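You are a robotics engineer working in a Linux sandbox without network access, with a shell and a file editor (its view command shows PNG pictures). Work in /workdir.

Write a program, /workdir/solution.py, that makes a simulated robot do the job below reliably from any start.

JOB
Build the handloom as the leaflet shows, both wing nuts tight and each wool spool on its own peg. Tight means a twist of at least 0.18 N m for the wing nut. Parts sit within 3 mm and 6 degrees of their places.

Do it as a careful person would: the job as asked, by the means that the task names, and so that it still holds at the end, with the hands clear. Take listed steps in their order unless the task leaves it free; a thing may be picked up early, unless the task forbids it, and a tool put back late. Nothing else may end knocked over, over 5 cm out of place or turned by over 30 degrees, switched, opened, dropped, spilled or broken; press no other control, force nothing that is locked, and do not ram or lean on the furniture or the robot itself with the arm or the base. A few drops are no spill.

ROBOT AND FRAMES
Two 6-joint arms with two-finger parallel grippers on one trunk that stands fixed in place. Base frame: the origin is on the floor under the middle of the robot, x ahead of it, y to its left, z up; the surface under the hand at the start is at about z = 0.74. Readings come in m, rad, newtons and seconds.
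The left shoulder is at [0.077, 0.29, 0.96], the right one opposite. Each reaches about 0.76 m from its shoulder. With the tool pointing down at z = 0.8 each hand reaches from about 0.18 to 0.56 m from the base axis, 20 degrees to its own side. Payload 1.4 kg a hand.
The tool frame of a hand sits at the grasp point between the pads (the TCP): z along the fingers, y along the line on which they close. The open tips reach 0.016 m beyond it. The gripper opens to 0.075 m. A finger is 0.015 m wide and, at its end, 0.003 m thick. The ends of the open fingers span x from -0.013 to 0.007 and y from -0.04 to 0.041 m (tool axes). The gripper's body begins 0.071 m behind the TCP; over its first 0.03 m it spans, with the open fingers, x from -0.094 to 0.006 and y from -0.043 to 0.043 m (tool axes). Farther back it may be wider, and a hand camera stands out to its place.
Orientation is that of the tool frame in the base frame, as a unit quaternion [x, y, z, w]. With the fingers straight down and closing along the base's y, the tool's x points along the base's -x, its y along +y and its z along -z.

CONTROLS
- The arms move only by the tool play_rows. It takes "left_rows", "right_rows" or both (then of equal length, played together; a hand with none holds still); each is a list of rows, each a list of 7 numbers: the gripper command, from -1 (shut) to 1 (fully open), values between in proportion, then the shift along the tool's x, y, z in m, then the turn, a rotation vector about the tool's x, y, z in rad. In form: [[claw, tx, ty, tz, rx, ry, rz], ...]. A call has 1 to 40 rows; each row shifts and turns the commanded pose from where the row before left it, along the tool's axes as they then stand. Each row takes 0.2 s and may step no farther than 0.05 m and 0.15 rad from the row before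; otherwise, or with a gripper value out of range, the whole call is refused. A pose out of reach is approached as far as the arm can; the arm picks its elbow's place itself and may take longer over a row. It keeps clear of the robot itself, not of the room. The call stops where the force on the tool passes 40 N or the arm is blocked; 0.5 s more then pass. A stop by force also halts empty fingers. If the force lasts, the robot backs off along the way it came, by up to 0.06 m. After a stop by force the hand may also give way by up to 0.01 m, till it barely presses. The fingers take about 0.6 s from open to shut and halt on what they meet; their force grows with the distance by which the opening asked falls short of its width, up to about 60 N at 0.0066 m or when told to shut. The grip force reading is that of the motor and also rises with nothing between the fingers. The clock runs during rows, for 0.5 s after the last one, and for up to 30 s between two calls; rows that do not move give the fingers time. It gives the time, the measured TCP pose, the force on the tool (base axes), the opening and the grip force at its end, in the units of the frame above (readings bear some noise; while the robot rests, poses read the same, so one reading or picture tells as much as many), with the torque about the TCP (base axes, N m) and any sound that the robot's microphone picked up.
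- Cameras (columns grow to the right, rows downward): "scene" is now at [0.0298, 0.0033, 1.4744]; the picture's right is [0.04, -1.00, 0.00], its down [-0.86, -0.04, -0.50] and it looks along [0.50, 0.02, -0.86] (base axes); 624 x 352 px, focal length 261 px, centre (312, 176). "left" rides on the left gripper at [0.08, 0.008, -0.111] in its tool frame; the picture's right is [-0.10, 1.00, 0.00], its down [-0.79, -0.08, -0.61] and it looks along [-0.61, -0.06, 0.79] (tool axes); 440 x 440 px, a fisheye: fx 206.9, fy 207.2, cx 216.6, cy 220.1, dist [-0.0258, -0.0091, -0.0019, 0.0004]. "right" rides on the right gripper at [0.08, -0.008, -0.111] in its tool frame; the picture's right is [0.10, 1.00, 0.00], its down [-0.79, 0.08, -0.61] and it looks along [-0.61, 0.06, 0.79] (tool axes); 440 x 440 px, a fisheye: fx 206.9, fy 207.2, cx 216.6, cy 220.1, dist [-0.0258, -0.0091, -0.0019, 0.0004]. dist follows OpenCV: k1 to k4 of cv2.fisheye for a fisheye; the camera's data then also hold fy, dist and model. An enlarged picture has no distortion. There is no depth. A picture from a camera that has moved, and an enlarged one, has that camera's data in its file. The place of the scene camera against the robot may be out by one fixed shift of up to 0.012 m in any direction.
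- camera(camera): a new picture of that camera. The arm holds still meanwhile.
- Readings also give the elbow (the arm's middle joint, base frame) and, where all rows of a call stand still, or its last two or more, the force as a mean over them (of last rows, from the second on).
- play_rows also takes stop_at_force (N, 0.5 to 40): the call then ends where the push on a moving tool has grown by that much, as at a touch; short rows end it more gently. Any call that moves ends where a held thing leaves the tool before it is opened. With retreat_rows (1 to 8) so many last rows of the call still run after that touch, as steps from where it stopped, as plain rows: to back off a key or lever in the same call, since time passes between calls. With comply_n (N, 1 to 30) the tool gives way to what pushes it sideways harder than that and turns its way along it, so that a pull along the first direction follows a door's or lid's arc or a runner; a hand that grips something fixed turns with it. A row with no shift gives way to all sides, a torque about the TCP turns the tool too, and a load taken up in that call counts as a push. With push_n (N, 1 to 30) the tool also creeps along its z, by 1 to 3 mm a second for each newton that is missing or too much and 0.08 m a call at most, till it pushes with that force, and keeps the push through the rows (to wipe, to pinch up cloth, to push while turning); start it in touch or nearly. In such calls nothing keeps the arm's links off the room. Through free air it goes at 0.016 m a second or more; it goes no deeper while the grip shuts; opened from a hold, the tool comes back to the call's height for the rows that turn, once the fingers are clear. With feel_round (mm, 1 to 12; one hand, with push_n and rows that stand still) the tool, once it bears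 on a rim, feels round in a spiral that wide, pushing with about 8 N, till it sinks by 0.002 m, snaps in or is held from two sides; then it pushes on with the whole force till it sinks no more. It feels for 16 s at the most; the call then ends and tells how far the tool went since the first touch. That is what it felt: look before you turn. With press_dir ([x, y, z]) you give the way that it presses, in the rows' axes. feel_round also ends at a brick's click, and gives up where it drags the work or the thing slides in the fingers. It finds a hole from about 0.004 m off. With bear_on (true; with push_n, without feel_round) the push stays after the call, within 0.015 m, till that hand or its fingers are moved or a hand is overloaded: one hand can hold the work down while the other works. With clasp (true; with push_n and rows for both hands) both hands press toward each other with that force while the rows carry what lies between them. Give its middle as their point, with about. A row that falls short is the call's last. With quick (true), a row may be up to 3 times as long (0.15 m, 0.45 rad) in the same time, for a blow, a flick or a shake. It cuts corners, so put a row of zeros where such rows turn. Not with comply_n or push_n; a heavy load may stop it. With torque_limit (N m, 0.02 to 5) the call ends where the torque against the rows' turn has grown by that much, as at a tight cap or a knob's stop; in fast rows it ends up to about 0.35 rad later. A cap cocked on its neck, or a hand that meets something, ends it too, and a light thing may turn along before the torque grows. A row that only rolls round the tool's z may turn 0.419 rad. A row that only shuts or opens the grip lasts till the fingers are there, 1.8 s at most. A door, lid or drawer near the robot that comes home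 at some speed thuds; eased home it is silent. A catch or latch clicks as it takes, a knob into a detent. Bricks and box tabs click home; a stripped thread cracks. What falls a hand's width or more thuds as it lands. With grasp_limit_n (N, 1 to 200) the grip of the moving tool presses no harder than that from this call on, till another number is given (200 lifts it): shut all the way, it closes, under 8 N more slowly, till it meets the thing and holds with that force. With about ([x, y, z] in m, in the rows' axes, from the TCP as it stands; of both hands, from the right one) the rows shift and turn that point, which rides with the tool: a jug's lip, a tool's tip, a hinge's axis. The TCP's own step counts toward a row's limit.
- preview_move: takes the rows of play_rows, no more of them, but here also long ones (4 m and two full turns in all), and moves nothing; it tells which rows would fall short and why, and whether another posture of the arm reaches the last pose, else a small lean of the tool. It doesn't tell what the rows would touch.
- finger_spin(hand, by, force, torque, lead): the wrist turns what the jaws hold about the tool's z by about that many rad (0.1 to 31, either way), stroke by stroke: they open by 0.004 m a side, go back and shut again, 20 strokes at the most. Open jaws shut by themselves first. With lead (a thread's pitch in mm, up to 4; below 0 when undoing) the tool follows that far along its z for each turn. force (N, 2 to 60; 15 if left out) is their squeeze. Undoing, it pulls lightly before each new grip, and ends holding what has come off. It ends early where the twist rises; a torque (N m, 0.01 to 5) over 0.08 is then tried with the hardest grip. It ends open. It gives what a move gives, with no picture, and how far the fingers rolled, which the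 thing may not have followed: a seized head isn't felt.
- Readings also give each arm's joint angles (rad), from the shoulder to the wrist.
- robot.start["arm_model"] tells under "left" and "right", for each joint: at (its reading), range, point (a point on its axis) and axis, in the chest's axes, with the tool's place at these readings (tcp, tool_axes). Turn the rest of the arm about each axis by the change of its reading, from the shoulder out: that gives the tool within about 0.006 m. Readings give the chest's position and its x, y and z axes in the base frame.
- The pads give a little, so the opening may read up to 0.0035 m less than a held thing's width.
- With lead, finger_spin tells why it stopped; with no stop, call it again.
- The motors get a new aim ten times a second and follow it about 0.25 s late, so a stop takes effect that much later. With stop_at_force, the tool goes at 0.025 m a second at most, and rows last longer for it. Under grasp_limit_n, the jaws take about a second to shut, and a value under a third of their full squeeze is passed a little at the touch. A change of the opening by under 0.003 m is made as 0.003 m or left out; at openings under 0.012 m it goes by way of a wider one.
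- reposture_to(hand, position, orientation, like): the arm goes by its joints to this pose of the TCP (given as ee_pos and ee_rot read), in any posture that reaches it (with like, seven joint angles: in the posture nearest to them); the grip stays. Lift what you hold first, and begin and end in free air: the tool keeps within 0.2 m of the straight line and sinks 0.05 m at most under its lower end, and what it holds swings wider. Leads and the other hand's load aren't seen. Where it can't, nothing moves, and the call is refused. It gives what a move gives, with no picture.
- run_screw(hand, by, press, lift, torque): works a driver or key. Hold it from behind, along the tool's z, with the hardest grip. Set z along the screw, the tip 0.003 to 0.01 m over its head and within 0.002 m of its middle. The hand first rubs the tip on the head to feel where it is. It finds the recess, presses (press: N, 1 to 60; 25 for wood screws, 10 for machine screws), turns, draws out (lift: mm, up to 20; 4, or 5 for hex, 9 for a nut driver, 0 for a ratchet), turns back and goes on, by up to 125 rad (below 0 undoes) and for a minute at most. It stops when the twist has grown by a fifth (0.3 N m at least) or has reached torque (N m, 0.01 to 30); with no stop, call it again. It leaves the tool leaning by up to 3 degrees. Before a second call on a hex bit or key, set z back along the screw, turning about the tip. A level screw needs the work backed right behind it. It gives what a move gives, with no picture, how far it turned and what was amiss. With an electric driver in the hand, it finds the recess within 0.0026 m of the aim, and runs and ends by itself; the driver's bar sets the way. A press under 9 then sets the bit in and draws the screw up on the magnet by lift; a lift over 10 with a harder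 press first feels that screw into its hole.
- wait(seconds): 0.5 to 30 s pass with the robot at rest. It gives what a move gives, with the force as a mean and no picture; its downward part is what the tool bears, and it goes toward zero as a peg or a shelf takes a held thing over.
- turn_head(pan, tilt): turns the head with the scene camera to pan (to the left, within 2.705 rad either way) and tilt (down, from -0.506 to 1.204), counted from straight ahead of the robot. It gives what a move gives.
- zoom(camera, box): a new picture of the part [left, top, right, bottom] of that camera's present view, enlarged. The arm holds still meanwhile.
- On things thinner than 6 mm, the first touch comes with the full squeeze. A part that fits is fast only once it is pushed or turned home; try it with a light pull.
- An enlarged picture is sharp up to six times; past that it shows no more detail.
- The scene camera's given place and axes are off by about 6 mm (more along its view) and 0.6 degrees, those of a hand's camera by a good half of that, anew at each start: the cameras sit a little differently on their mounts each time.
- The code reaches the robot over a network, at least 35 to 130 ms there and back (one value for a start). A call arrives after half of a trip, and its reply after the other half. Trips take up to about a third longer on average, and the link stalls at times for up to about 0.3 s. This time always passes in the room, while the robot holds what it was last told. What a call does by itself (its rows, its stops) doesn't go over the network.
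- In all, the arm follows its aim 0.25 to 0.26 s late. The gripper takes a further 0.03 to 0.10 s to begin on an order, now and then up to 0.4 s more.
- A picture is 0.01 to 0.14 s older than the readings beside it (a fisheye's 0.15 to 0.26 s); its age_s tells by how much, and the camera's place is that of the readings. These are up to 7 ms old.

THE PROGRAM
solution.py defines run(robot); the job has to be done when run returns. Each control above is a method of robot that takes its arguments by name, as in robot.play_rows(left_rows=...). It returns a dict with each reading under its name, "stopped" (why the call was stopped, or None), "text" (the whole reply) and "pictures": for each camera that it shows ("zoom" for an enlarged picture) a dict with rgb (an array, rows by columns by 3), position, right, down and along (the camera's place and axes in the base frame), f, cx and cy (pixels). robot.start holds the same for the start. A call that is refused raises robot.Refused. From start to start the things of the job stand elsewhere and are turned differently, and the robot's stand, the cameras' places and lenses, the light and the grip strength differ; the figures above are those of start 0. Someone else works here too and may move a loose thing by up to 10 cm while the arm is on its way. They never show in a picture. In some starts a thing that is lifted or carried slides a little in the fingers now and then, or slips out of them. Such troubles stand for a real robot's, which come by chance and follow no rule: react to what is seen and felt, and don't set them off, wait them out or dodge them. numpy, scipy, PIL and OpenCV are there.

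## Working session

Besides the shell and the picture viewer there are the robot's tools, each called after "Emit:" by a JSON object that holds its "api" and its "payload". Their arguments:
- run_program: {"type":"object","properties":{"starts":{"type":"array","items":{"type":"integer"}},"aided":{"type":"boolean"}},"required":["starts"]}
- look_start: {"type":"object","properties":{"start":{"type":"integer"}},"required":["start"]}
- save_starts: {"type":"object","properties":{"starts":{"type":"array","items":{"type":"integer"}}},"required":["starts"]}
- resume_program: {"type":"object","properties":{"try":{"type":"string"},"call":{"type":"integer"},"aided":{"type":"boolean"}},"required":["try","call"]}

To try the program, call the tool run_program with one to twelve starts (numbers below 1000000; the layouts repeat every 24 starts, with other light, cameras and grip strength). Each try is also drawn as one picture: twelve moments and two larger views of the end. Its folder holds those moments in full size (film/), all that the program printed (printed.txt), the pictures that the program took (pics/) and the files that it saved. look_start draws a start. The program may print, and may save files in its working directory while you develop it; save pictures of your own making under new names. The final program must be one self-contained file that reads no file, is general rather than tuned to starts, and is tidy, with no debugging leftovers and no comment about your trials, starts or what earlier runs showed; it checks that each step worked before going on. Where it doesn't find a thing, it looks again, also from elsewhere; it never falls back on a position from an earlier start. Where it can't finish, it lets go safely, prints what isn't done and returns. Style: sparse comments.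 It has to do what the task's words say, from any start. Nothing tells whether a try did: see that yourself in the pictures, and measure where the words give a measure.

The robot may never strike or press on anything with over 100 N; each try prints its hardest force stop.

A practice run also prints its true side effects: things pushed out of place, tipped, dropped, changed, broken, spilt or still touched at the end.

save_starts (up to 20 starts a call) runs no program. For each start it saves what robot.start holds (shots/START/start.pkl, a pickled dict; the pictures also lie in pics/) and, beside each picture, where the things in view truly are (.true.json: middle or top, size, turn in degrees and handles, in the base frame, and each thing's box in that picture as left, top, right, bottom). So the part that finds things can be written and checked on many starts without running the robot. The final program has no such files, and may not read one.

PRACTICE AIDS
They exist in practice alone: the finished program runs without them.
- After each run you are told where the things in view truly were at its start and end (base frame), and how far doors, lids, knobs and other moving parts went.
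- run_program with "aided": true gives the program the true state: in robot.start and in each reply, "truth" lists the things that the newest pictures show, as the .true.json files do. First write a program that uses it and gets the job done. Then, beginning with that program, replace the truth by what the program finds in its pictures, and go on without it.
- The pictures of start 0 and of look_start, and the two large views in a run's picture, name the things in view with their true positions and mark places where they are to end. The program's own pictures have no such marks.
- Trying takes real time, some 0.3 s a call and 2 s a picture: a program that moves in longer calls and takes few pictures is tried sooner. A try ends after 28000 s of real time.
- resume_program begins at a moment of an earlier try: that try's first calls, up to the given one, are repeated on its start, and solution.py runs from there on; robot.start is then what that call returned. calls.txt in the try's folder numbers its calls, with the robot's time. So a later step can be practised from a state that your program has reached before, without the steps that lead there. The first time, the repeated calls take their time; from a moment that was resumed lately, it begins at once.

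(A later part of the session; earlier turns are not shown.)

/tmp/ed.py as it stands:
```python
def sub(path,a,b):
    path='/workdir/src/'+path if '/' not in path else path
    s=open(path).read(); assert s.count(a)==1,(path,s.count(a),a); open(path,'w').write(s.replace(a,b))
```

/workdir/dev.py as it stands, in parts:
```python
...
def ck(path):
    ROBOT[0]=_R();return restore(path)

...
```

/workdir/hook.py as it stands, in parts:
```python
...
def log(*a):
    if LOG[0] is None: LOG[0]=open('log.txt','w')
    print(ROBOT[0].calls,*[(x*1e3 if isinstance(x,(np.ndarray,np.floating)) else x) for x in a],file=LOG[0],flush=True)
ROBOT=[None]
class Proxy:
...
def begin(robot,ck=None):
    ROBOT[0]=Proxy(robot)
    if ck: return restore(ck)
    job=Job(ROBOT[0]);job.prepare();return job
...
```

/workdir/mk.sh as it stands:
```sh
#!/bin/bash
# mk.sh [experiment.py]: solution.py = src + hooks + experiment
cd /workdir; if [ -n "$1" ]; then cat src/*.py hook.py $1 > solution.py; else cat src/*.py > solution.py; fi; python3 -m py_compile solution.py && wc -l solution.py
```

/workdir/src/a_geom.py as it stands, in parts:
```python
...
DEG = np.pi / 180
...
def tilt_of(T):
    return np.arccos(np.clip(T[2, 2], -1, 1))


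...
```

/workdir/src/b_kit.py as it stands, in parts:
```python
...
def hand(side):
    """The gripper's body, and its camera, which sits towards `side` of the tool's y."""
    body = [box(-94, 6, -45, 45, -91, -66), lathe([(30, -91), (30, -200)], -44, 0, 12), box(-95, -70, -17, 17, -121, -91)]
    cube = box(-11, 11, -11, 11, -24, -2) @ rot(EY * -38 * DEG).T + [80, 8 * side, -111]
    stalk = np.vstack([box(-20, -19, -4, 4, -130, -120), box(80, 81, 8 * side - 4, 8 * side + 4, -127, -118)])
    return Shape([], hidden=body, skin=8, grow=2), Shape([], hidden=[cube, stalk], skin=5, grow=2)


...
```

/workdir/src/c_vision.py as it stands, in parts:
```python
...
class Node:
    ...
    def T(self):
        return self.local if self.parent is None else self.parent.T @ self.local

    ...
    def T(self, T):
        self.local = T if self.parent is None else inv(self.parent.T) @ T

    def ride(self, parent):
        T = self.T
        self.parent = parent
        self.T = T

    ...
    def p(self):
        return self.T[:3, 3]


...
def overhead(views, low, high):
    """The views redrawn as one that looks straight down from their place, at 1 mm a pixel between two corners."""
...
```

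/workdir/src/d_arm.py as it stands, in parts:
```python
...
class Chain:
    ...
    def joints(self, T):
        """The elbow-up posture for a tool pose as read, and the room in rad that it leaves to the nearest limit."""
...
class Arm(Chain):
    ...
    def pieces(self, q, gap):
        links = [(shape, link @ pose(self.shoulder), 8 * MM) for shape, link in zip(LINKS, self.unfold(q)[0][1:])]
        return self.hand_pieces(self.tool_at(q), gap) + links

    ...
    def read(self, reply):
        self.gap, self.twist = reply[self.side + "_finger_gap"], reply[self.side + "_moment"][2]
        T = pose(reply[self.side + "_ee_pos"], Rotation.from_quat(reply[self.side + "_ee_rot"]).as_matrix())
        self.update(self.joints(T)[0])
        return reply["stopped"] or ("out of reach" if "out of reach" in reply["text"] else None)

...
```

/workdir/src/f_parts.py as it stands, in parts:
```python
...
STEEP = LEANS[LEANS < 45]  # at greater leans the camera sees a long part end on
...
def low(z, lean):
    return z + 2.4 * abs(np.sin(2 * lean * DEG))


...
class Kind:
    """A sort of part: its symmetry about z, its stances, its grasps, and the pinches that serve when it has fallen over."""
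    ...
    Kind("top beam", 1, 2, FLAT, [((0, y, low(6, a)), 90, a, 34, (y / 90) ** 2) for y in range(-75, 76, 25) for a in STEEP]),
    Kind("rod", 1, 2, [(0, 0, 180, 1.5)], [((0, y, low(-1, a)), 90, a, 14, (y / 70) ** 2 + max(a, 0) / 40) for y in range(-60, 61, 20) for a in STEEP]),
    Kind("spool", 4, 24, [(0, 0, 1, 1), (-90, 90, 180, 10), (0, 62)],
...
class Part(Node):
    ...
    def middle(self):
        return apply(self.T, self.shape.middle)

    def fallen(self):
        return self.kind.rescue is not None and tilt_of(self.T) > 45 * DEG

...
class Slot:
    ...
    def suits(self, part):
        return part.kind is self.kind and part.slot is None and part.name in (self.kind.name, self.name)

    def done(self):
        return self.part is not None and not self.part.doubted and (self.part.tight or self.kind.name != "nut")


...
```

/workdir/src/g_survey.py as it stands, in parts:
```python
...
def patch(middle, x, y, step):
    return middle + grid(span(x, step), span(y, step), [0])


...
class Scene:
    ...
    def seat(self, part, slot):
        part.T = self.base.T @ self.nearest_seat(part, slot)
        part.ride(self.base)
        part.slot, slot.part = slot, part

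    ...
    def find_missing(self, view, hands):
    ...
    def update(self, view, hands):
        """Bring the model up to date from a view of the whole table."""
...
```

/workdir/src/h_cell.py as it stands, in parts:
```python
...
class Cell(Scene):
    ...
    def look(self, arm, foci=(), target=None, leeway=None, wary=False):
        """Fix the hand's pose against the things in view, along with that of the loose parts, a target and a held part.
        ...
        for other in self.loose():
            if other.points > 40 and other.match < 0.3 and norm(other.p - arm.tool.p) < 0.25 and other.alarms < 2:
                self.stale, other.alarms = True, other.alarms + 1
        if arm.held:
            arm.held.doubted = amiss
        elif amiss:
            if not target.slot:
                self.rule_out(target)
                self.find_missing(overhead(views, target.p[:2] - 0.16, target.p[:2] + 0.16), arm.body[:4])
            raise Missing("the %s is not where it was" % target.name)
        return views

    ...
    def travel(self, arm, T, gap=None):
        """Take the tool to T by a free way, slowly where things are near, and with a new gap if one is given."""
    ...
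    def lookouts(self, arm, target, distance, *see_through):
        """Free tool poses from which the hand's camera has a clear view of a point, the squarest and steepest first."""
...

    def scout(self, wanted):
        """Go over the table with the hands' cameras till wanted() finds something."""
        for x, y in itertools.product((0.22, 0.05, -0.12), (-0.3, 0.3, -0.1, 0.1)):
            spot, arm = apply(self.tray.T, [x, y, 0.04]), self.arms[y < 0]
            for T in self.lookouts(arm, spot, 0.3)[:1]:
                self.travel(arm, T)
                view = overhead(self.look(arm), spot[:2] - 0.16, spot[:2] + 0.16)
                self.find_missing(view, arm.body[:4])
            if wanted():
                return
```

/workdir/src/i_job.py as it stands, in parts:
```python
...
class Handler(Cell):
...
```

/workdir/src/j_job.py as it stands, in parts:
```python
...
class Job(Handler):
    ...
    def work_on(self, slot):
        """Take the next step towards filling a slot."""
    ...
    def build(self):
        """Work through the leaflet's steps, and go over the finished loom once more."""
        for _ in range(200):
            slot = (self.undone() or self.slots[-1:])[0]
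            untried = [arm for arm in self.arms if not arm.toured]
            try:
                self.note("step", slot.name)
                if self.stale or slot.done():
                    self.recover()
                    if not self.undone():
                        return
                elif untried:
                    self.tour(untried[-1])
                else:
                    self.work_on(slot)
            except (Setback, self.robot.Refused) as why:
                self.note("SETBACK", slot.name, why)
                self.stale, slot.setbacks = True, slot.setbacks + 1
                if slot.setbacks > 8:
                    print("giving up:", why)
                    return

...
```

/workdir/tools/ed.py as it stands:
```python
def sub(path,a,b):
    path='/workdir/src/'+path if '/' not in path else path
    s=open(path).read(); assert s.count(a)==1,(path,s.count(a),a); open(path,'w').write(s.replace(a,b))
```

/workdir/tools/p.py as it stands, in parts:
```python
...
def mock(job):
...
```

```bash
cd /workdir; python3 - <<'E'
exec(open('/tmp/ed.py').read())
sub('h_cell.py','''            for T in self.lookouts(arm, spot, 0.3)[:1]:
                self.travel(arm, T)
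                view = overhead(self.look(arm), spot[:2] - 0.16, spot[:2] + 0.16)
                self.find_missing(view, arm.body[:4])
''','''            for T in self.lookouts(arm, spot, 0.28)[:1]:
                self.travel(arm, T)
                self.search_round(arm, self.look(arm, [patch(spot, 0.12, 0.12, 0.12)]), spot)
''')
sub('h_cell.py','''    def scout(self, wanted):''','''    def search_round(self, arm, views, spot):
        self.find_missing(overhead([v for v in views if v.eye is arm.eye], spot[:2] - 0.16, spot[:2] + 0.16), arm.body[:4])

    def scout(self, wanted):''')
sub('h_cell.py','''                self.find_missing(overhead(views, target.p[:2] - 0.16, target.p[:2] + 0.16), arm.body[:4])
''','''                self.search_round(arm, views, target.p)
''')
E
time (./py /tmp/p.py 0 1 2 3 4 5 6 7 8 9 10 11 > /tmp/o1 2>&1 & ./py /tmp/p.py 12 13 14 15 16 17 18 19 20 21 22 23 > /tmp/o2 2>&1; wait); cat /tmp/o1 /tmp/o2 | cut -c1-250
```

```text
== 0 [330.  11.] 29 s 
== 1 [430. -89.] 30 s 
== 2 [380. -39.] 46 s 
== 3 [444.  46.] 26 s 
   tight travel heddle rod [25, 25, 25, 23, 24, 23, 22, 24, 25, 25, 25, 25, 25, 25, 25, 25, 25, 25, 25, 25, 25, 25, 23, 24, 20, 19, 19, 16, 14, 13, 13, 13, 10, 10, 10, 10, 10, 10, 10, 10]
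== 4 [380. -39.] 47 s oraspo:l0.1 15s
== 5 [380.  11.] 28 s 
== 6 [ 380. -140.] 37 s 
== 7 [380. -89.] 36 s 
== 8 [380.  11.] 36 s 
   tight withdraw heddle rod [10, 9, 7, 7, 7, 7, 7, 7, 7, 9, 10, 13, 13, 17]
== 9 [380. -39.] 41 s 
== 10 [330.  11.] 36 s 
   tight travel heddle rod [25, 25, 25, 25, 25, 25, 25, 25, 25, 24, 24, 23, 23, 25, 25, 25, 25, 25, 25, 25, 25, 25, 25, 25, 25, 22, 17, 14, 10, 8, 5, 2, 2, 2, 2, 2, 3, 5, 6, 8]
   tight withdraw heddle rod [9, 11, 11, 11, 9, 8, 6, 5, 3, 2, 2, 2, 2, 2, 5, 8, 10, 14, 17]
== 11 [430. -89.] 24 s 
== 12 [380.  60.] 37 s 
== 13 [380. -39.] 61 s rigwinnut:FAIL missing
== 14 [380.  60.] 42 s 
== 15 [380. -89.] 39 s 
== 16 [380.  60.] 36 s 
== 17 [380.  11.] 48 s rigwinnut:FAIL missing
== 18 [ 330. -140.] 46 s 
== 19 [430. -39.] 35 s 
== 20 [380.  11.] 42 s 
== 21 [380.  11.] 31 s 
   tight withdraw heddle rod [8, 8, 8, 8, 8, 8, 9, 11, 11]
== 22 [330. -39.] 25 s 
   tight travel heddle rod [25, 25, 25, 25, 22, 20, 24, 25, 25, 25, 25, 25, 25, 25, 25, 25, 25, 25, 25, 25, 21, 18, 16, 14, 11, 10, 10, 10, 10, 10, 10, 10, 10, 12]
== 23 [ 380. -140.] 22 s 
real	7m47.469s
user	14m11.190s
sys	0m1.612s
```

```bash
cd /workdir; cat > /tmp/p2.py <<'E'
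# dry planning of fallen parts
exec(open('/tmp/p.py').read().split("def dry")[0])
for s in sys.argv[1:]:
    job=ck(f'/workdir/runs/036_start{s}/new.pkl');notes=[];job.note=lambda *a:notes.append(a);mock(job)
    for a in job.arms:
        a.shell=hand(a.out)
        for n,(sh,_,_) in zip(a.body,a.pieces(a.q,a.gap)): n.shape=sh
    for slot in job.slots:
        ps=[p for p in job.parts if slot.suits(p)];odd=[p for p in ps if p.fallen() or (p.name=='rod' and p.p[2]<.758)]
        if not ps: continue
        if odd:
            part=odd[0];hide=[p for p in ps if p is not part];t1=time.time();txt='%s %s tilt %.0f at %s: '%(s,slot.name,tilt_of(part.T)/DEG,((part.middle()-job.base.p)*1e3).round())
            for p in hide: p.name='x'
            try:
                for k in range(6):
                    if slot.part: break
                    job.work_on(slot);job.work_on(slot)
            except Setback as e:
                notes.append(('FAIL',str(e)))
                for a in job.arms:
                    if a.held: a.held.ride(None);a.held=None
                    a.bound=None;a.update(a.joints(a.home)[0]);a.parked=True
            for p in hide: p.name=p.kind.name
            print(txt,' '.join((n[2][0]+n[3]+('('+n[4]+')' if n[4] not in slot.name else '')) if n[0]=='plan' else 'down:'+n[2] if n[0]=='set down' else str(n) if n[0]=='FAIL' else '' for n in notes),'ok' if slot.part else 'NOT','%.0fs'%(time.time()-t1),flush=True);notes.clear()
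            ps=[part]
        if not slot.part: ps[0].T=job.base.T@slot.seats[0];job.seat(ps[0],slot)
        slot.part.tight=True;slot.part.doubted=False
E
time (./py /tmp/p2.py 2 3 4 5 7 8 > /tmp/o1 2>&1 & ./py /tmp/p2.py 12 13 16 18 20 21 > /tmp/o2 2>&1; wait); cat /tmp/o1 /tmp/o2 | cut -c1-250
```

```text
2 left post tilt 92 at [   8. -166.   11.]:  l6.1  ok 4s
3 left post tilt 89 at [ -37. -159.   15.]:  l0.3  ok 3s
3 right bracket tilt 90 at [ 90. 154.  16.]:  l12.1  down:tip 0 cost 2.2 1.4 l1.4  ok 11s
4 right bracket tilt 90 at [116. 170.  16.]:  l36.3  down:tip 0 cost 2.3 24.0 l7.7  down:tip 0 cost 0.1 2.1 l2.1  ok 20s
4 left wing nut tilt 90 at [  11. -115.   32.]:  ('FAIL', 'no way to bring the left wing nut') NOT 9s
5 left wing nut tilt 127 at [-11. -37.  31.]:  ('FAIL', 'no way to bring the left wing nut') NOT 12s
7 orange spool tilt 90 at [ 37. 115.  42.]:  ('FAIL', 'no way to bring the orange spool') NOT 4s
8 left post tilt 90 at [131. -77.  34.]:  r5.1  down:tip 90 cost 0.2 0.2 r0.2  ok 20s
12 left post tilt 91 at [  -9. -199.   12.]:  l0.5  ok 2s
12 left wing nut tilt 127 at [ -60. -426.    2.]:  r13.6  down:tip 90 cost 1.0 3.4 l3.4  ok 18s
13 left post tilt 103 at [ 153. -375.   20.]:  r4.6  down:tip 90 cost 0.3 0.2 r0.2  ok 18s
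16 left post tilt 89 at [ 200. -120.   15.]:  r5.0  down:tip 90 cost 0.5 0.3 r0.2  ok 19s
16 heddle rod tilt 0 at [  11. -543.    1.]:  ('FAIL', 'no way to bring the heddle rod') NOT 4s
16 left wing nut tilt 127 at [  17. -228.    8.]:  r13.6  down:tip 90 cost 0.5 3.4 l3.4  ok 20s
18 left post tilt 90 at [223. -71.  40.]:  r4.5  down:tip 90 cost 0.2 0.3 l0.2  ok 17s
18 heddle rod tilt 0 at [ 105. -337.    7.]:  ('FAIL', 'no way to bring the heddle rod') NOT 15s
18 left wing nut tilt 90 at [ -33. -447.    3.]:  r2.9  ok 2s
18 cream spool tilt 90 at [  6. 103.  42.]:  ('FAIL', 'no way to bring the cream spool') NOT 16s
20 heddle rod tilt 0 at [  22. -279.    7.]:  ('FAIL', 'no way to bring the heddle rod') NOT 25s
20 blue spool tilt 90 at [-51.  64.  42.]:  ('FAIL', 'no way to bring the blue spool') NOT 12s
21 left post tilt 91 at [28. 11. 36.]:  l1.5  ok 2s
21 right bracket tilt 172 at [111. 177.  10.]:  l8.7  down:tip 90 cost 0.0 0.9 l0.4  ok 11s
21 left wing nut tilt 127 at [-132. -337.    2.]:  r14.9  down:tip 90 cost 0.3 3.3 l3.3  ok 22s
real	3m27.342s
user	4m35.082s
sys	0m9.455s
```

```bash
cd /workdir; python3 - <<'E'
exec(open('/tmp/ed.py').read())
sub('f_parts.py','''Kind("rod", 1, 2, [(0, 0, 180, 1.5)], [((0, y, low(-1, a)), 90, a, 14, (y / 70) ** 2 + max(a, 0) / 40) for y in range(-60, 61, 20) for a in STEEP]),''','''Kind("rod", 1, 2, [(0, 0, 180, 1.5)], [((0, y, low(z, a)), 90, a, 14, (y / 70) ** 2 + max(a, 0) / 40 + (z > 0))
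                                           for y in range(-60, 61, 20) for z in (-1, 2.5) for a in STEEP]),''')
E
sed -i 's/p.fallen() or (p.name/(p.fallen() and not ONLY) or (p.name/; s/^for s in sys.argv/ONLY=1\nfor s in sys.argv/' /tmp/p2.py; ./py /tmp/p2.py 16 18 20
```

```text
16 heddle rod tilt 0 at [  11. -543.    1.]:  r1.8  ok 1s
18 heddle rod tilt 0 at [ 105. -337.    7.]:  r1.8  ok 2s
20 heddle rod tilt 0 at [  22. -279.    7.]:  r1.8  ok 2s
```

```bash
cd /workdir; sed -i 's/slot.setbacks > 8/slot.setbacks > 11/' src/j_job.py; cat > x/inj.py <<'E'
DROP=[None];WHICH=[None]
_play=Proxy.__getattr__
def getter(s,k):
    f=_play(s,k)
    if k!='play_rows': return f
    def g(**kw):
        key=[x for x in kw if x.endswith('_rows')][0]
        if DROP[0] and len(kw[key])>DROP[0]+3:
            rows=[list(r) for r in kw[key][:DROP[0]+1]];rows[-1][0]=1.0;DROP[0]=None
            out=f(**{key:rows});out['stopped']='injected slip';log('INJECT',len(rows));return out
        return f(**kw)
    return g
Proxy.__getattr__=getter
_deliver=Handler.deliver
def deliver(self,arm,slot):
    if slot.name in WHICH[0]:
        WHICH[0].remove(slot.name);DROP[0]=int(RNG[0].integers(4,13))
    try: return _deliver(self,arm,slot)
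    finally: DROP[0]=None
Handler.deliver=deliver;RNG=[None];LIMIT_S[0]=8000
@guarded
def run(robot):
    RNG[0]=np.random.default_rng(int(abs(robot.start['left_ee_pos'][0])*1e5))
    WHICH[0]=[str(RNG[0].choice(g)) for g in GROUPS]
    job=begin(robot);log('inject',WHICH[0])
    try: job.build()
    finally: print([s.name for s in job.slots if not s.done()],sum(s.setbacks for s in job.slots),ROBOT[0].calls)
E
(echo "GROUPS=[['red spool','blue spool','cream spool','orange spool']]"; cat x/inj.py) > x/inj1.py; ./mk.sh x/inj1.py
```

```text
2194 solution.py
```

Emit:
{"api": "run_program", "payload": {"starts": [28,31,32,36,40,45,38,41,27,35,37,44], "aided": true}}

```text
start 28: the program ran to its end; ended at 2330 s after 1521 calls; force stops 0; side effects: none; picture: runs/037_start28/film.png
truly, at the start (base frame, m): loom post middle [0.504, -0.24, 0.846], turned -90.0 degrees; forked bracket middle [0.558, 0.16, 0.756], turned -90.0 degrees; loom post middle [0.576, -0.24, 0.846], turned -90.0 degrees; forked bracket middle [0.59, 0.229, 0.756], turned 119.0 degrees; thick lower beam middle [0.578, -0.04, 0.765], turned -90.0 degrees; heddle rod middle [0.455, -0.359, 0.761], turned 0.0 degrees; dark top beam middle [0.508, -0.04, 0.762], turned -90.0 degrees; red wool spool middle [0.363, 0.167, 0.771], turned 63.0 degrees; blue wool spool middle [0.519, 0.303, 0.771], turned -34.0 degrees; cream wool spool middle [0.378, 0.271, 0.771], turned -5.0 degrees; orange wool spool middle [0.479, 0.174, 0.771], turned 9.0 degrees; wing nut middle [0.384, -0.248, 0.756], turned 33.0 degrees; loom base middle [0.38, -0.04, 0.774], turned -90.0 degrees; blue tray middle [0.455, -0.04, 0.753], turned -90.0 degrees
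truly, at the end (base frame, m): loom post middle [0.421, -0.139, 0.851], turned -90.0 degrees; forked bracket middle [0.404, -0.139, 0.867], turned -90.0 degrees; loom post middle [0.42, 0.06, 0.851], turned -90.0 degrees; forked bracket middle [0.403, 0.06, 0.867], turned -90.0 degrees; thick lower beam middle [0.421, -0.04, 0.799], turned -90.0 degrees; heddle rod middle [0.385, -0.04, 0.87], turned 90.0 degrees; dark top beam middle [0.421, -0.039, 0.93], turned -89.0 degrees; red wool spool middle [0.334, 0.059, 0.797], turned 64.0 degrees; blue wool spool middle [0.334, -0.007, 0.797], turned 66.0 degrees; cream wool spool middle [0.335, -0.073, 0.797], turned -96.0 degrees; orange wool spool middle [0.335, -0.139, 0.797], turned 20.0 degrees; wing nut middle [0.421, -0.139, 0.948], turned 138.0 degrees; wing nut middle [0.42, 0.06, 0.948], turned 151.0 degrees
[] 3 1521

start 31: the program ran to its end; ended at 2226 s after 1407 calls; force stops 0; side effects: none; picture: runs/037_start31/film.png
truly, at the start (base frame, m): loom post middle [0.504, -0.29, 0.846], turned -90.0 degrees; forked bracket middle [0.468, 0.109, 0.756], turned 73.0 degrees; loom post middle [0.576, -0.29, 0.846], turned -90.0 degrees; forked bracket middle [0.513, 0.233, 0.756], turned -144.0 degrees; thick lower beam middle [0.578, -0.09, 0.765], turned -90.0 degrees; heddle rod middle [0.455, -0.409, 0.761], turned 0.0 degrees; dark top beam middle [0.508, -0.09, 0.762], turned -90.0 degrees; red wool spool middle [0.442, 0.235, 0.771], turned -175.0 degrees; blue wool spool middle [0.306, 0.2, 0.771], turned 131.0 degrees; cream wool spool middle [0.383, 0.187, 0.771], turned 100.0 degrees; orange wool spool middle [0.323, 0.131, 0.771], turned 47.0 degrees; wing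 nut middle [0.304, -0.329, 0.756], turned 104.0 degrees; wing nut middle [0.539, -0.361, 0.756], turned -54.0 degrees; loom base middle [0.38, -0.09, 0.774], turned -90.0 degrees; blue tray middle [0.455, -0.09, 0.753], turned -90.0 degrees
truly, at the end (base frame, m): loom post middle [0.42, -0.19, 0.851], turned -91.0 degrees; forked bracket middle [0.403, -0.189, 0.867], turned -91.0 degrees; loom post middle [0.42, 0.01, 0.851], turned -91.0 degrees; forked bracket middle [0.403, 0.01, 0.867], turned -91.0 degrees; thick lower beam middle [0.42, -0.09, 0.799], turned -90.0 degrees; heddle rod middle [0.384, -0.091, 0.87], turned 90.0 degrees; dark top beam middle [0.421, -0.09, 0.93], turned -90.0 degrees; red wool spool middle [0.334, 0.009, 0.797], turned -24.0 degrees; blue wool spool middle [0.334, -0.057, 0.797], turned -77.0 degrees; cream wool spool middle [0.334, -0.122, 0.797], turned -33.0 degrees; orange wool spool middle [0.334, -0.189, 0.797], turned 112.0 degrees; wing nut middle [0.42, -0.19, 0.948], turned -155.0 degrees; wing nut middle [0.42, 0.009, 0.948], turned -31.0 degrees
[] 3 1407

start 32: the program ran to its end; ended at 2264 s after 1399 calls; force stops 0; side effects: none; picture: runs/037_start32/film.png
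truly, at the start (base frame, m): loom post middle [0.504, -0.19, 0.846], turned -90.0 degrees; forked bracket middle [0.538, 0.188, 0.756], turned -15.0 degrees; loom post middle [0.576, -0.19, 0.846], turned -90.0 degrees; forked bracket middle [0.555, 0.302, 0.756], turned -45.0 degrees; thick lower beam middle [0.562, 0.003, 0.765], turned -91.0 degrees; heddle rod middle [0.455, -0.309, 0.761], turned 0.0 degrees; dark top beam middle [0.508, 0.01, 0.762], turned -90.0 degrees; red wool spool middle [0.474, 0.257, 0.771], turned -113.0 degrees; blue wool spool middle [0.671, 0.329, 0.765], turned 142.0 degrees; cream wool spool middle [0.309, 0.35, 0.771], turned -58.0 degrees; orange wool spool middle [0.379, 0.247, 0.771], turned -131.0 degrees; wing nut middle [0.339, -0.229, 0.756], turned 155.0 degrees; wing nut middle [0.468, -0.244, 0.756], turned 153.0 degrees; loom base middle [0.38, 0.01, 0.774], turned -90.0 degrees; blue tray middle [0.455, 0.01, 0.753], turned -90.0 degrees
truly, at the end (base frame, m): loom post middle [0.42, -0.09, 0.851], turned -92.0 degrees; forked bracket middle [0.403, 0.11, 0.867], turned -91.0 degrees; loom post middle [0.42, 0.11, 0.851], turned -91.0 degrees; forked bracket middle [0.402, -0.089, 0.867], turned -92.0 degrees; thick lower beam middle [0.42, 0.01, 0.799], turned -90.0 degrees; heddle rod middle [0.384, 0.009, 0.87], turned 90.0 degrees; dark top beam middle [0.421, 0.011, 0.93], turned -90.0 degrees; red wool spool middle [0.334, 0.109, 0.797], turned 44.0 degrees; blue wool spool middle [0.334, 0.043, 0.797], turned -151.0 degrees; cream wool spool middle [0.334, -0.023, 0.797], turned 168.0 degrees; orange wool spool middle [0.334, -0.089, 0.797], turned 172.0 degrees; wing nut middle [0.42, 0.11, 0.948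], turned 163.0 degrees; wing nut middle [0.42, -0.09, 0.948], turned 146.0 degrees
[] 4 1399

start 36: the program ran to its end; ended at 2341 s after 1418 calls; force stops 0; side effects: none; picture: runs/037_start36/film.png
truly, at the start (base frame, m): loom post middle [0.504, -0.14, 0.846], turned -90.0 degrees; forked bracket middle [0.605, 0.324, 0.756], turned 5.0 degrees; loom post middle [0.576, -0.14, 0.846], turned -90.0 degrees; forked bracket middle [0.535, 0.328, 0.756], turned 140.0 degrees; thick lower beam middle [0.578, 0.06, 0.765], turned -90.0 degrees; heddle rod middle [0.455, -0.259, 0.761], turned 0.0 degrees; dark top beam middle [0.509, 0.106, 0.762], turned 91.0 degrees; red wool spool middle [0.467, 0.406, 0.771], turned 74.0 degrees; blue wool spool middle [0.261, 0.191, 0.765], turned -55.0 degrees; cream wool spool middle [0.436, 0.328, 0.771], turned -46.0 degrees; orange wool spool middle [0.31, 0.405, 0.771], turned 71.0 degrees; wing nut middle [0.523, -0.21, 0.756], turned -82.0 degrees; wing nut middle [0.409, -0.336, 0.75], turned -138.0 degrees; loom base middle [0.38, 0.06, 0.774], turned -90.0 degrees; blue tray middle [0.455, 0.06, 0.753], turned -90.0 degrees
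truly, at the end (base frame, m): loom post middle [0.422, 0.16, 0.851], turned -2.0 degrees; forked bracket middle [0.402, -0.039, 0.867], turned -92.0 degrees; loom post middle [0.419, -0.04, 0.851], turned -92.0 degrees; forked bracket middle [0.404, 0.161, 0.867], turned -92.0 degrees; thick lower beam middle [0.42, 0.061, 0.799], turned -91.0 degrees; heddle rod middle [0.385, 0.061, 0.87], turned 89.0 degrees; dark top beam middle [0.421, 0.061, 0.93], turned 90.0 degrees; red wool spool middle [0.336, 0.16, 0.797], turned -169.0 degrees; blue wool spool middle [0.334, 0.094, 0.797], turned 86.0 degrees; cream wool spool middle [0.334, 0.029, 0.797], turned 83.0 degrees; orange wool spool middle [0.333, -0.038, 0.797], turned -151.0 degrees; wing nut middle [0.422, 0.16, 0.948], turned -31.0 degrees; wing nut middle [0.419, -0.04, 0.948], turned -115.0 degrees
[] 3 1418

start 40: the program ran to its end; ended at 2366 s after 1456 calls; force stops 0; side effects: none; picture: runs/037_start40/film.png
truly, at the start (base frame, m): loom post middle [0.504, -0.14, 0.846], turned -90.0 degrees; forked bracket middle [0.42, 0.402, 0.756], turned -115.0 degrees; loom post middle [0.576, -0.14, 0.846], turned -90.0 degrees; forked bracket middle [0.544, 0.312, 0.756], turned -139.0 degrees; thick lower beam middle [0.578, 0.084, 0.765], turned 97.0 degrees; heddle rod middle [0.455, -0.259, 0.761], turned 0.0 degrees; dark top beam middle [0.508, 0.06, 0.762], turned -90.0 degrees; red wool spool middle [0.666, 0.38, 0.765], turned -8.0 degrees; blue wool spool middle [0.338, 0.234, 0.771], turned -170.0 degrees; cream wool spool middle [0.366, 0.319, 0.771], turned -46.0 degrees; orange wool spool middle [0.455, 0.295, 0.771], turned 8.0 degrees; wing nut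 middle [0.415, -0.201, 0.756], turned 50.0 degrees; wing nut middle [0.443, -0.355, 0.75], turned -60.0 degrees; loom base middle [0.38, 0.06, 0.774], turned -90.0 degrees; blue tray middle [0.455, 0.06, 0.753], turned -90.0 degrees
truly, at the end (base frame, m): loom post middle [0.42, 0.16, 0.851], turned -2.0 degrees; forked bracket middle [0.403, 0.161, 0.867], turned -92.0 degrees; loom post middle [0.417, -0.039, 0.851], turned -92.0 degrees; forked bracket middle [0.4, -0.038, 0.867], turned -92.0 degrees; thick lower beam middle [0.418, 0.061, 0.799], turned 89.0 degrees; heddle rod middle [0.383, 0.06, 0.87], turned 89.0 degrees; dark top beam middle [0.419, 0.062, 0.93], turned -91.0 degrees; red wool spool middle [0.333, 0.161, 0.797], turned 41.0 degrees; blue wool spool middle [0.332, 0.095, 0.797], turned -23.0 degrees; cream wool spool middle [0.332, 0.03, 0.797], turned 78.0 degrees; orange wool spool middle [0.33, -0.037, 0.797], turned 136.0 degrees; wing nut middle [0.417, -0.039, 0.948], turned 149.0 degrees; wing nut middle [0.42, 0.16, 0.948], turned -31.0 degrees
[] 3 1456

start 45: the program ran to its end; ended at 2140 s after 1299 calls; force stops 0; side effects: none; picture: runs/037_start45/film.png
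truly, at the start (base frame, m): loom post middle [0.504, -0.19, 0.846], turned -90.0 degrees; forked bracket middle [0.525, 0.209, 0.756], turned -99.0 degrees; loom post middle [0.576, -0.19, 0.846], turned -90.0 degrees; forked bracket middle [0.533, 0.313, 0.756], turned 89.0 degrees; thick lower beam middle [0.578, 0.01, 0.765], turned -90.0 degrees; heddle rod middle [0.455, -0.309, 0.761], turned 0.0 degrees; dark top beam middle [0.508, 0.01, 0.762], turned -90.0 degrees; red wool spool middle [0.304, 0.295, 0.771], turned -144.0 degrees; blue wool spool middle [0.305, 0.202, 0.771], turned -107.0 degrees; cream wool spool middle [0.378, 0.238, 0.771], turned 88.0 degrees; orange wool spool middle [0.388, 0.356, 0.771], turned 95.0 degrees; wing nut middle [0.38, -0.403, 0.75], turned -119.0 degrees; wing nut middle [0.41, -0.198, 0.756], turned -150.0 degrees; loom base middle [0.38, 0.01, 0.774], turned -90.0 degrees; blue tray middle [0.455, 0.01, 0.753], turned -90.0 degrees
truly, at the end (base frame, m): loom post middle [0.42, -0.09, 0.851], turned -92.0 degrees; forked bracket middle [0.403, -0.089, 0.867], turned -92.0 degrees; loom post middle [0.421, 0.11, 0.851], turned -91.0 degrees; forked bracket middle [0.404, 0.11, 0.867], turned -91.0 degrees; thick lower beam middle [0.421, 0.011, 0.799], turned -90.0 degrees; heddle rod middle [0.385, 0.01, 0.87], turned 90.0 degrees; dark top beam middle [0.421, 0.011, 0.93], turned -90.0 degrees; red wool spool middle [0.335, 0.11, 0.797], turned -11.0 degrees; blue wool spool middle [0.335, 0.044, 0.797], turned -118.0 degrees; cream wool spool middle [0.334, -0.022, 0.797], turned -105.0 degrees; orange wool spool middle [0.334, -0.089, 0.797], turned -123.0 degrees; wing nut middle [0.421, 0.11, 0.948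], turned -31.0 degrees; wing nut middle [0.42, -0.09, 0.948], turned -50.0 degrees
[] 2 1299

start 38: the program ran to its end; ended at 2369 s after 1450 calls; force stops 0; side effects: none; picture: runs/037_start38/film.png
truly, at the start (base frame, m): loom post middle [0.504, -0.14, 0.846], turned -90.0 degrees; forked bracket middle [0.549, 0.281, 0.756], turned -12.0 degrees; loom post middle [0.576, -0.14, 0.846], turned -90.0 degrees; forked bracket middle [0.558, 0.345, 0.756], turned -90.0 degrees; thick lower beam middle [0.578, 0.06, 0.765], turned -90.0 degrees; heddle rod middle [0.455, -0.259, 0.761], turned 0.0 degrees; dark top beam middle [0.508, 0.06, 0.762], turned -90.0 degrees; red wool spool middle [0.437, 0.318, 0.771], turned 145.0 degrees; blue wool spool middle [0.45, 0.386, 0.771], turned -73.0 degrees; cream wool spool middle [0.344, 0.274, 0.771], turned -28.0 degrees; orange wool spool middle [0.6, 0.404, 0.771], turned -68.0 degrees; wing nut middle [0.261, -0.011, 0.751], turned 3.0 degrees; wing nut middle [0.417, -0.123, 0.756], turned 4.0 degrees; loom base middle [0.38, 0.06, 0.774], turned -90.0 degrees; blue tray middle [0.455, 0.06, 0.753], turned -90.0 degrees
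truly, at the end (base frame, m): loom post middle [0.42, 0.16, 0.851], turned -1.0 degrees; forked bracket middle [0.403, 0.16, 0.867], turned -91.0 degrees; loom post middle [0.42, -0.04, 0.851], turned -92.0 degrees; forked bracket middle [0.403, -0.04, 0.867], turned -92.0 degrees; thick lower beam middle [0.42, 0.06, 0.799], turned -90.0 degrees; heddle rod middle [0.384, 0.06, 0.87], turned 90.0 degrees; dark top beam middle [0.421, 0.061, 0.93], turned -90.0 degrees; red wool spool middle [0.335, 0.159, 0.797], turned 24.0 degrees; blue wool spool middle [0.335, 0.093, 0.797], turned -130.0 degrees; cream wool spool middle [0.334, 0.027, 0.797], turned -176.0 degrees; orange wool spool middle [0.334, -0.039, 0.797], turned -117.0 degrees; wing nut middle [0.42, -0.04, 0.948], turned 151.0 degrees; wing nut middle [0.42, 0.16, 0.948], turned -30.0 degrees
[] 3 1450

start 41: the program ran to its end; ended at 3459 s after 1879 calls; force stops 0; side effects: none; picture: runs/037_start41/film.png
truly, at the start (base frame, m): loom post middle [0.504, -0.19, 0.846], turned -90.0 degrees; forked bracket middle [0.561, 0.194, 0.756], turned 135.0 degrees; loom post middle [0.576, -0.19, 0.846], turned -90.0 degrees; forked bracket middle [0.539, 0.27, 0.756], turned -90.0 degrees; thick lower beam middle [0.578, 0.01, 0.765], turned -90.0 degrees; heddle rod middle [0.455, -0.309, 0.761], turned 0.0 degrees; dark top beam middle [0.508, 0.01, 0.762], turned -90.0 degrees; red wool spool middle [0.481, 0.339, 0.771], turned 59.0 degrees; blue wool spool middle [0.364, 0.2, 0.771], turned 171.0 degrees; cream wool spool middle [0.377, 0.348, 0.771], turned 103.0 degrees; orange wool spool middle [0.494, 0.168, 0.771], turned -179.0 degrees; wing nut middle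 [0.598, -0.267, 0.756], turned 136.0 degrees; wing nut middle [0.319, -0.224, 0.756], turned 63.0 degrees; loom base middle [0.38, 0.01, 0.774], turned -90.0 degrees; blue tray middle [0.455, 0.01, 0.753], turned -90.0 degrees
truly, at the end (base frame, m): loom post middle [0.42, -0.09, 0.851], turned -92.0 degrees; forked bracket middle [0.404, 0.111, 0.867], turned -91.0 degrees; loom post middle [0.421, 0.11, 0.851], turned -91.0 degrees; forked bracket middle [0.403, -0.089, 0.867], turned -92.0 degrees; thick lower beam middle [0.421, 0.01, 0.799], turned -90.0 degrees; heddle rod middle [0.385, 0.01, 0.87], turned 90.0 degrees; dark top beam middle [0.421, 0.011, 0.93], turned -90.0 degrees; red wool spool middle [0.282, 0.638, 0.758], turned -46.0 degrees; blue wool spool middle [0.364, 0.2, 0.771], turned 171.0 degrees; cream wool spool middle [0.377, 0.348, 0.771], turned 103.0 degrees; orange wool spool middle [0.494, 0.168, 0.771], turned -179.0 degrees; wing nut middle [0.42, -0.09, 0.948], turned 143.0 degrees; loom base middle [0.381, 0.01, 0.774], turned -90.0 degrees; blue tray middle [0.455, 0.01, 0.753], turned -90.0 degrees
giving up: the red spool is not where it was
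['red spool', 'blue spool', 'cream spool', 'orange spool'] 18 1879

start 27: the program ran to its end; ended at 2450 s after 1507 calls; force stops 0; side effects: lm red on the floor; picture: runs/037_start27/film.png
truly, at the start (base frame, m): loom post middle [0.568, -0.154, 0.846], turned -90.0 degrees; forked bracket middle [0.55, 0.239, 0.756], turned -2.0 degrees; loom post middle [0.64, -0.154, 0.846], turned -90.0 degrees; forked bracket middle [0.64, 0.307, 0.756], turned -126.0 degrees; thick lower beam middle [0.642, 0.046, 0.765], turned -90.0 degrees; heddle rod middle [0.519, -0.273, 0.761], turned 0.0 degrees; dark top beam middle [0.572, 0.046, 0.762], turned -90.0 degrees; red wool spool middle [0.313, 0.097, 0.765], turned 169.0 degrees; blue wool spool middle [0.314, 0.33, 0.765], turned 27.0 degrees; cream wool spool middle [0.445, 0.329, 0.771], turned -63.0 degrees; orange wool spool middle [0.429, 0.264, 0.771], turned -33.0 degrees; wing nut middle [0.324, -0.123, 0.75], turned 71.0 degrees; wing nut middle [0.559, -0.225, 0.756], turned 159.0 degrees; loom base middle [0.444, 0.046, 0.774], turned -90.0 degrees; blue tray middle [0.519, 0.046, 0.753], turned -90.0 degrees
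truly, at the end (base frame, m): loom post middle [0.486, 0.146, 0.851], turned -1.0 degrees; forked bracket middle [0.468, 0.146, 0.867], turned -91.0 degrees; loom post middle [0.484, -0.055, 0.851], turned -92.0 degrees; forked bracket middle [0.467, -0.054, 0.867], turned -92.0 degrees; thick lower beam middle [0.485, 0.046, 0.799], turned -90.0 degrees; heddle rod middle [0.449, 0.048, 0.87], turned 90.0 degrees; dark top beam middle [0.485, 0.047, 0.93], turned -90.0 degrees; red wool spool middle [0.297, 0.206, 0.023], turned -1.0 degrees; blue wool spool middle [0.314, 0.33, 0.765], turned 27.0 degrees; cream wool spool middle [0.445, 0.329, 0.771], turned -63.0 degrees; orange wool spool middle [0.429, 0.264, 0.771], turned -33.0 degrees; wing nut middle [0.485, 0.146, 0.948], turned 91.0 degrees; wing nut middle [0.484, -0.055, 0.948], turned -127.0 degrees
truly, parts that move: teal sweet box right front ear turns from 90 (shut) to 0 (open) degrees: -0 at the start, -0 to -0 on the way, -0 at the end
giving up: no way to bring the red spool
['red spool', 'blue spool', 'cream spool', 'orange spool'] 15 1507

start 35: the program ran to its end; ended at 2438 s after 1561 calls; force stops 0; side effects: none; picture: runs/037_start35/film.png
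truly, at the start (base frame, m): loom post middle [0.554, -0.29, 0.846], turned -90.0 degrees; forked bracket middle [0.58, 0.107, 0.756], turned -30.0 degrees; loom post middle [0.626, -0.29, 0.846], turned -90.0 degrees; forked bracket middle [0.566, 0.246, 0.756], turned -78.0 degrees; thick lower beam middle [0.628, -0.09, 0.765], turned -90.0 degrees; heddle rod middle [0.505, -0.409, 0.761], turned 0.0 degrees; dark top beam middle [0.558, -0.09, 0.762], turned -90.0 degrees; red wool spool middle [0.505, 0.131, 0.771], turned 28.0 degrees; blue wool spool middle [0.42, 0.083, 0.771], turned -118.0 degrees; cream wool spool middle [0.427, 0.18, 0.771], turned -146.0 degrees; orange wool spool middle [0.704, 0.215, 0.765], turned 32.0 degrees; wing nut middle [0.478, -0.368, 0.756], turned 3.0 degrees; wing nut middle [0.401, -0.517, 0.75], turned -41.0 degrees
truly, at the end (base frame, m): loom post middle [0.47, 0.01, 0.851], turned -92.0 degrees; forked bracket middle [0.453, 0.011, 0.867], turned -92.0 degrees; loom post middle [0.467, -0.19, 0.851], turned -93.0 degrees; forked bracket middle [0.449, -0.189, 0.867], turned -93.0 degrees; thick lower beam middle [0.469, -0.089, 0.799], turned -91.0 degrees; heddle rod middle [0.433, -0.088, 0.87], turned 89.0 degrees; dark top beam middle [0.469, -0.089, 0.93], turned -91.0 degrees; red wool spool middle [0.384, 0.01, 0.797], turned 50.0 degrees; blue wool spool middle [0.384, -0.055, 0.797], turned 1.0 degrees; cream wool spool middle [0.382, -0.121, 0.797], turned -134.0 degrees; orange wool spool middle [0.381, -0.187, 0.797], turned 6.0 degrees; wing nut middle [0.467, -0.19, 0.948], turned 128.0 degrees; wing nut middle [0.47, 0.01, 0.948], turned -47.0 degrees
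truly, parts that move: teal sweet box right lid wing turns from 90 (shut) to 0 (open) degrees: 0 at the start, 0 to 0 on the way, 0 at the end
[] 4 1561

start 37: the program ran to its end; ended at 846 s after 638 calls; force stops 0; side effects: none; picture: runs/037_start37/film.png
truly, at the start (base frame, m): loom post middle [0.504, -0.24, 0.846], turned -90.0 degrees; forked bracket middle [0.474, 0.165, 0.756], turned 108.0 degrees; loom post middle [0.576, -0.24, 0.846], turned -90.0 degrees; forked bracket middle [0.709, 0.237, 0.75], turned -174.0 degrees; thick lower beam middle [0.578, -0.04, 0.765], turned -90.0 degrees; heddle rod middle [0.455, -0.359, 0.761], turned 0.0 degrees; dark top beam middle [0.508, -0.04, 0.762], turned -90.0 degrees; red wool spool middle [0.305, 0.295, 0.771], turned -107.0 degrees; blue wool spool middle [0.501, 0.304, 0.771], turned -39.0 degrees; cream wool spool middle [0.373, 0.188, 0.771], turned -148.0 degrees; orange wool spool middle [0.572, 0.252, 0.771], turned -139.0 degrees; wing nut middle [0.309, -0.295, 0.756], turned -24.0 degrees; loom base middle [0.38, -0.04, 0.774], turned -90.0 degrees; blue tray middle [0.455, -0.04, 0.753], turned -90.0 degrees
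truly, at the end (base frame, m): loom post middle [0.42, -0.14, 0.851], turned -90.0 degrees; forked bracket middle [0.403, -0.141, 0.867], turned -90.0 degrees; loom post middle [0.42, 0.06, 0.851], turned -90.0 degrees; forked bracket middle [0.767, 0.238, 0.75], turned -177.0 degrees; thick lower beam middle [0.419, -0.04, 0.799], turned -90.0 degrees; heddle rod middle [0.455, -0.359, 0.761], turned 0.0 degrees; dark top beam middle [0.508, -0.04, 0.762], turned -90.0 degrees; red wool spool middle [0.305, 0.295, 0.771], turned -107.0 degrees; blue wool spool middle [0.501, 0.304, 0.771], turned -39.0 degrees; cream wool spool middle [0.373, 0.188, 0.771], turned -148.0 degrees; orange wool spool middle [0.572, 0.252, 0.771], turned -139.0 degrees; wing nut middle [0.669, -0.32, 0.75], turned 107.0 degrees; wing nut middle [0.309, -0.295, 0.756], turned -24.0 degrees
giving up: no way to bring the left bracket
['left bracket', 'heddle rod', 'top beam', 'left wing nut', 'right wing nut', 'red spool', 'blue spool', 'cream spool', 'orange spool'] 15 638

start 44: the program ran to its end; ended at 2369 s after 1374 calls; force stops 0; side effects: none; picture: runs/037_start44/film.png
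truly, at the start (base frame, m): loom post middle [0.504, -0.19, 0.846], turned -90.0 degrees; forked bracket middle [0.444, 0.317, 0.756], turned -172.0 degrees; loom post middle [0.576, -0.19, 0.846], turned -90.0 degrees; forked bracket middle [0.713, 0.277, 0.75], turned -146.0 degrees; thick lower beam middle [0.578, 0.01, 0.765], turned -90.0 degrees; heddle rod middle [0.455, -0.309, 0.761], turned 0.0 degrees; dark top beam middle [0.508, 0.01, 0.762], turned -90.0 degrees; red wool spool middle [0.334, 0.272, 0.771], turned 30.0 degrees; blue wool spool middle [0.489, 0.172, 0.771], turned -95.0 degrees; cream wool spool middle [0.41, 0.236, 0.771], turned 120.0 degrees; orange wool spool middle [0.579, 0.276, 0.771], turned -170.0 degrees; wing nut middle [0.257, -0.262, 0.75], turned -114.0 degrees; wing nut middle [0.328, -0.197, 0.756], turned -67.0 degrees; loom base middle [0.38, 0.01, 0.774], turned -90.0 degrees; blue tray middle [0.455, 0.01, 0.753], turned -90.0 degrees
truly, at the end (base frame, m): loom post middle [0.419, -0.09, 0.851], turned -91.0 degrees; forked bracket middle [0.402, -0.09, 0.867], turned -91.0 degrees; loom post middle [0.42, 0.109, 0.851], turned -1.0 degrees; forked bracket middle [0.403, 0.109, 0.867], turned -91.0 degrees; thick lower beam middle [0.42, 0.01, 0.799], turned -90.0 degrees; heddle rod middle [0.384, 0.009, 0.87], turned 90.0 degrees; dark top beam middle [0.42, 0.01, 0.93], turned -90.0 degrees; red wool spool middle [0.334, 0.109, 0.797], turned -151.0 degrees; blue wool spool middle [0.334, 0.042, 0.797], turned 30.0 degrees; cream wool spool middle [0.333, -0.023, 0.797], turned -78.0 degrees; orange wool spool middle [0.333, -0.089, 0.797], turned -170.0 degrees; wing nut middle [0.419, -0.09, 0.948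], turned -143.0 degrees; wing nut middle [0.42, 0.109, 0.948], turned -47.0 degrees
[] 3 1374
```

```bash
cd /workdir; ls runs | tail -3; for d in runs/037_start*; do echo "== $d $(grep -h 'CHECKPOINT' $d/log.txt | tail -1 | cut -c1-60)"; grep -h "SETBACK\|INJECT\|SOUND\|STOPPED" $d/log.txt | cut -c1-110; done
```

```text
037_start41
037_start44
037_start45
== runs/037_start27 1507 CHECKPOINT red spool t=2299 real=5450
524 SETBACK left wing nut the nut is not where it was
837 SETBACK heddle rod the heddle rod is not in its seat
898 SETBACK heddle rod the heddle rod is not in its seat
1328 INJECT 9
1328 SETBACK red spool the right arm fell short: injected slip
1329 SOUND heard: thud
1349 SETBACK red spool the red spool is not where it was
1423 SETBACK red spool the red spool is not to be found
1442 SETBACK red spool the red spool is not where it was
1458 SETBACK red spool no way to bring the red spool
1465 SETBACK red spool no way to bring the red spool
1472 SETBACK red spool no way to bring the red spool
1479 SETBACK red spool no way to bring the red spool
1486 SETBACK red spool no way to bring the red spool
1493 SETBACK red spool no way to bring the red spool
1500 SETBACK red spool no way to bring the red spool
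1507 SETBACK red spool no way to bring the red spool
== runs/037_start28 1490 CHECKPOINT orange spool t=2283 real=5820
552 SETBACK left wing nut the nut is not where it was
904 SETBACK heddle rod the heddle rod is not in its seat
1245 STOPPED play_rows stopped in row 1 (right hand): the held thing left the tool; the commanded pose is now 
1425 STOPPED play_rows stopped in row 6 (left hand): the held thing left the tool; the commanded pose is now t
1425 INJECT 12
1425 SETBACK cream spool the left arm fell short: injected slip
== runs/037_start31 1369 CHECKPOINT orange spool t=2171 real=5247
775 SETBACK heddle rod the heddle rod is not in its seat
828 SETBACK heddle rod the heddle rod is not in its seat
1272 SOUND heard: thud
1272 INJECT 9
1272 SETBACK cream spool the left arm fell short: injected slip
== runs/037_start32 1361 CHECKPOINT orange spool t=2197 real=5110
747 SETBACK heddle rod the heddle rod is not in its seat
790 SETBACK heddle rod the heddle rod is not in its seat
1208 SETBACK blue spool the blue spool is not where it was
1304 SOUND heard: thud
1304 INJECT 12
1304 SETBACK orange spool the left arm fell short: injected slip
== runs/037_start35 1530 CHECKPOINT orange spool t=2384 real=5410
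483 SETBACK heddle rod the base is not where it was
560 STOPPED play_rows stopped in row 8 (right hand): the held thing left the tool; the commanded pose is now t
560 SETBACK top beam the right arm fell short: stopped in row 8 (right hand): the held thing left the tool; th
948 SETBACK heddle rod the heddle rod is not in its seat
1357 SOUND heard: thud
1357 INJECT 11
1357 SETBACK red spool the left arm fell short: injected slip
== runs/037_start36 1387 CHECKPOINT orange spool t=2282 real=5241
838 SETBACK heddle rod the heddle rod is not in its seat
1293 SETBACK cream spool the cream spool is not where it was
1317 SOUND heard: thud
1317 INJECT 6
1317 SETBACK cream spool the left arm fell short: injected slip
== runs/037_start37 638 CHECKPOINT left bracket t=795 real=1986
342 SETBACK right bracket the bracket does not go on
424 SETBACK right bracket the bracket does not go on
488 SETBACK right bracket the bracket does not go on
558 SETBACK left bracket the bracket is not where it was
568 SETBACK left bracket no way to bring the left bracket
575 SETBACK left bracket no way to bring the left bracket
582 SETBACK left bracket no way to bring the left bracket
589 SETBACK left bracket no way to bring the left bracket
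596 SETBACK left bracket no way to bring the left bracket
603 SETBACK left bracket no way to bring the left bracket
610 SETBACK left bracket no way to bring the left bracket
617 SETBACK left bracket no way to bring the left bracket
624 SETBACK left bracket no way to bring the left bracket
631 SETBACK left bracket no way to bring the left bracket
638 SETBACK left bracket no way to bring the left bracket
== runs/037_start38 1419 CHECKPOINT orange spool t=2322 real=5364
790 SETBACK heddle rod the heddle rod is not in its seat
1257 SETBACK red spool something has been moved
1321 SOUND heard: thud
1321 INJECT 8
1321 SETBACK blue spool the left arm fell short: injected slip
== runs/037_start40 1424 CHECKPOINT orange spool t=2303 real=5272
841 SETBACK heddle rod the heddle rod is not in its seat
898 SETBACK heddle rod the heddle rod is not in its seat
1357 INJECT 5
1357 SETBACK cream spool the left arm fell short: injected slip
== runs/037_start41 1869 CHECKPOINT red spool t=3426 real=6625
101 SETBACK right post something has been moved
469 SETBACK heddle rod the heddle rod is not in its seat
867 SETBACK heddle rod the heddle rod is not in its seat
899 SETBACK heddle rod the rod has shifted in the fingers
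917 SETBACK heddle rod the heddle rod is not in its seat
963 SETBACK heddle rod the heddle rod is not in its seat
1400 SOUND heard: thud
1400 INJECT 13
1400 SETBACK red spool the left arm fell short: injected slip
1414 SETBACK red spool the red spool is not where it was
1488 SETBACK red spool the red spool is not to be found
1507 SETBACK red spool the red spool is not where it was
1581 SETBACK red spool the red spool is not to be found
1600 SETBACK red spool the red spool is not where it was
1674 SETBACK red spool the red spool is not to be found
1693 SETBACK red spool the red spool is not where it was
1767 SETBACK red spool the red spool is not to be found
1786 SETBACK red spool the red spool is not where it was
1860 SETBACK red spool the red spool is not to be found
1879 SETBACK red spool the red spool is not where it was
== runs/037_start44 1343 CHECKPOINT orange spool t=2310 real=5383
414 STOPPED play_rows stopped in row 14 (right hand): the held thing left the tool; the commanded pose is now 
414 SETBACK top beam the right arm fell short: stopped in row 14 (right hand): the held thing left the tool; t
772 SETBACK heddle rod the heddle rod is not in its seat
1289 INJECT 5
1289 SETBACK orange spool the left arm fell short: injected slip
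== runs/037_start45 1262 CHECKPOINT orange spool t=2073 real=4958
1122 INJECT 5
1122 SETBACK blue spool the left arm fell short: injected slip
1185 SETBACK blue spool out of the right arm's reach
```

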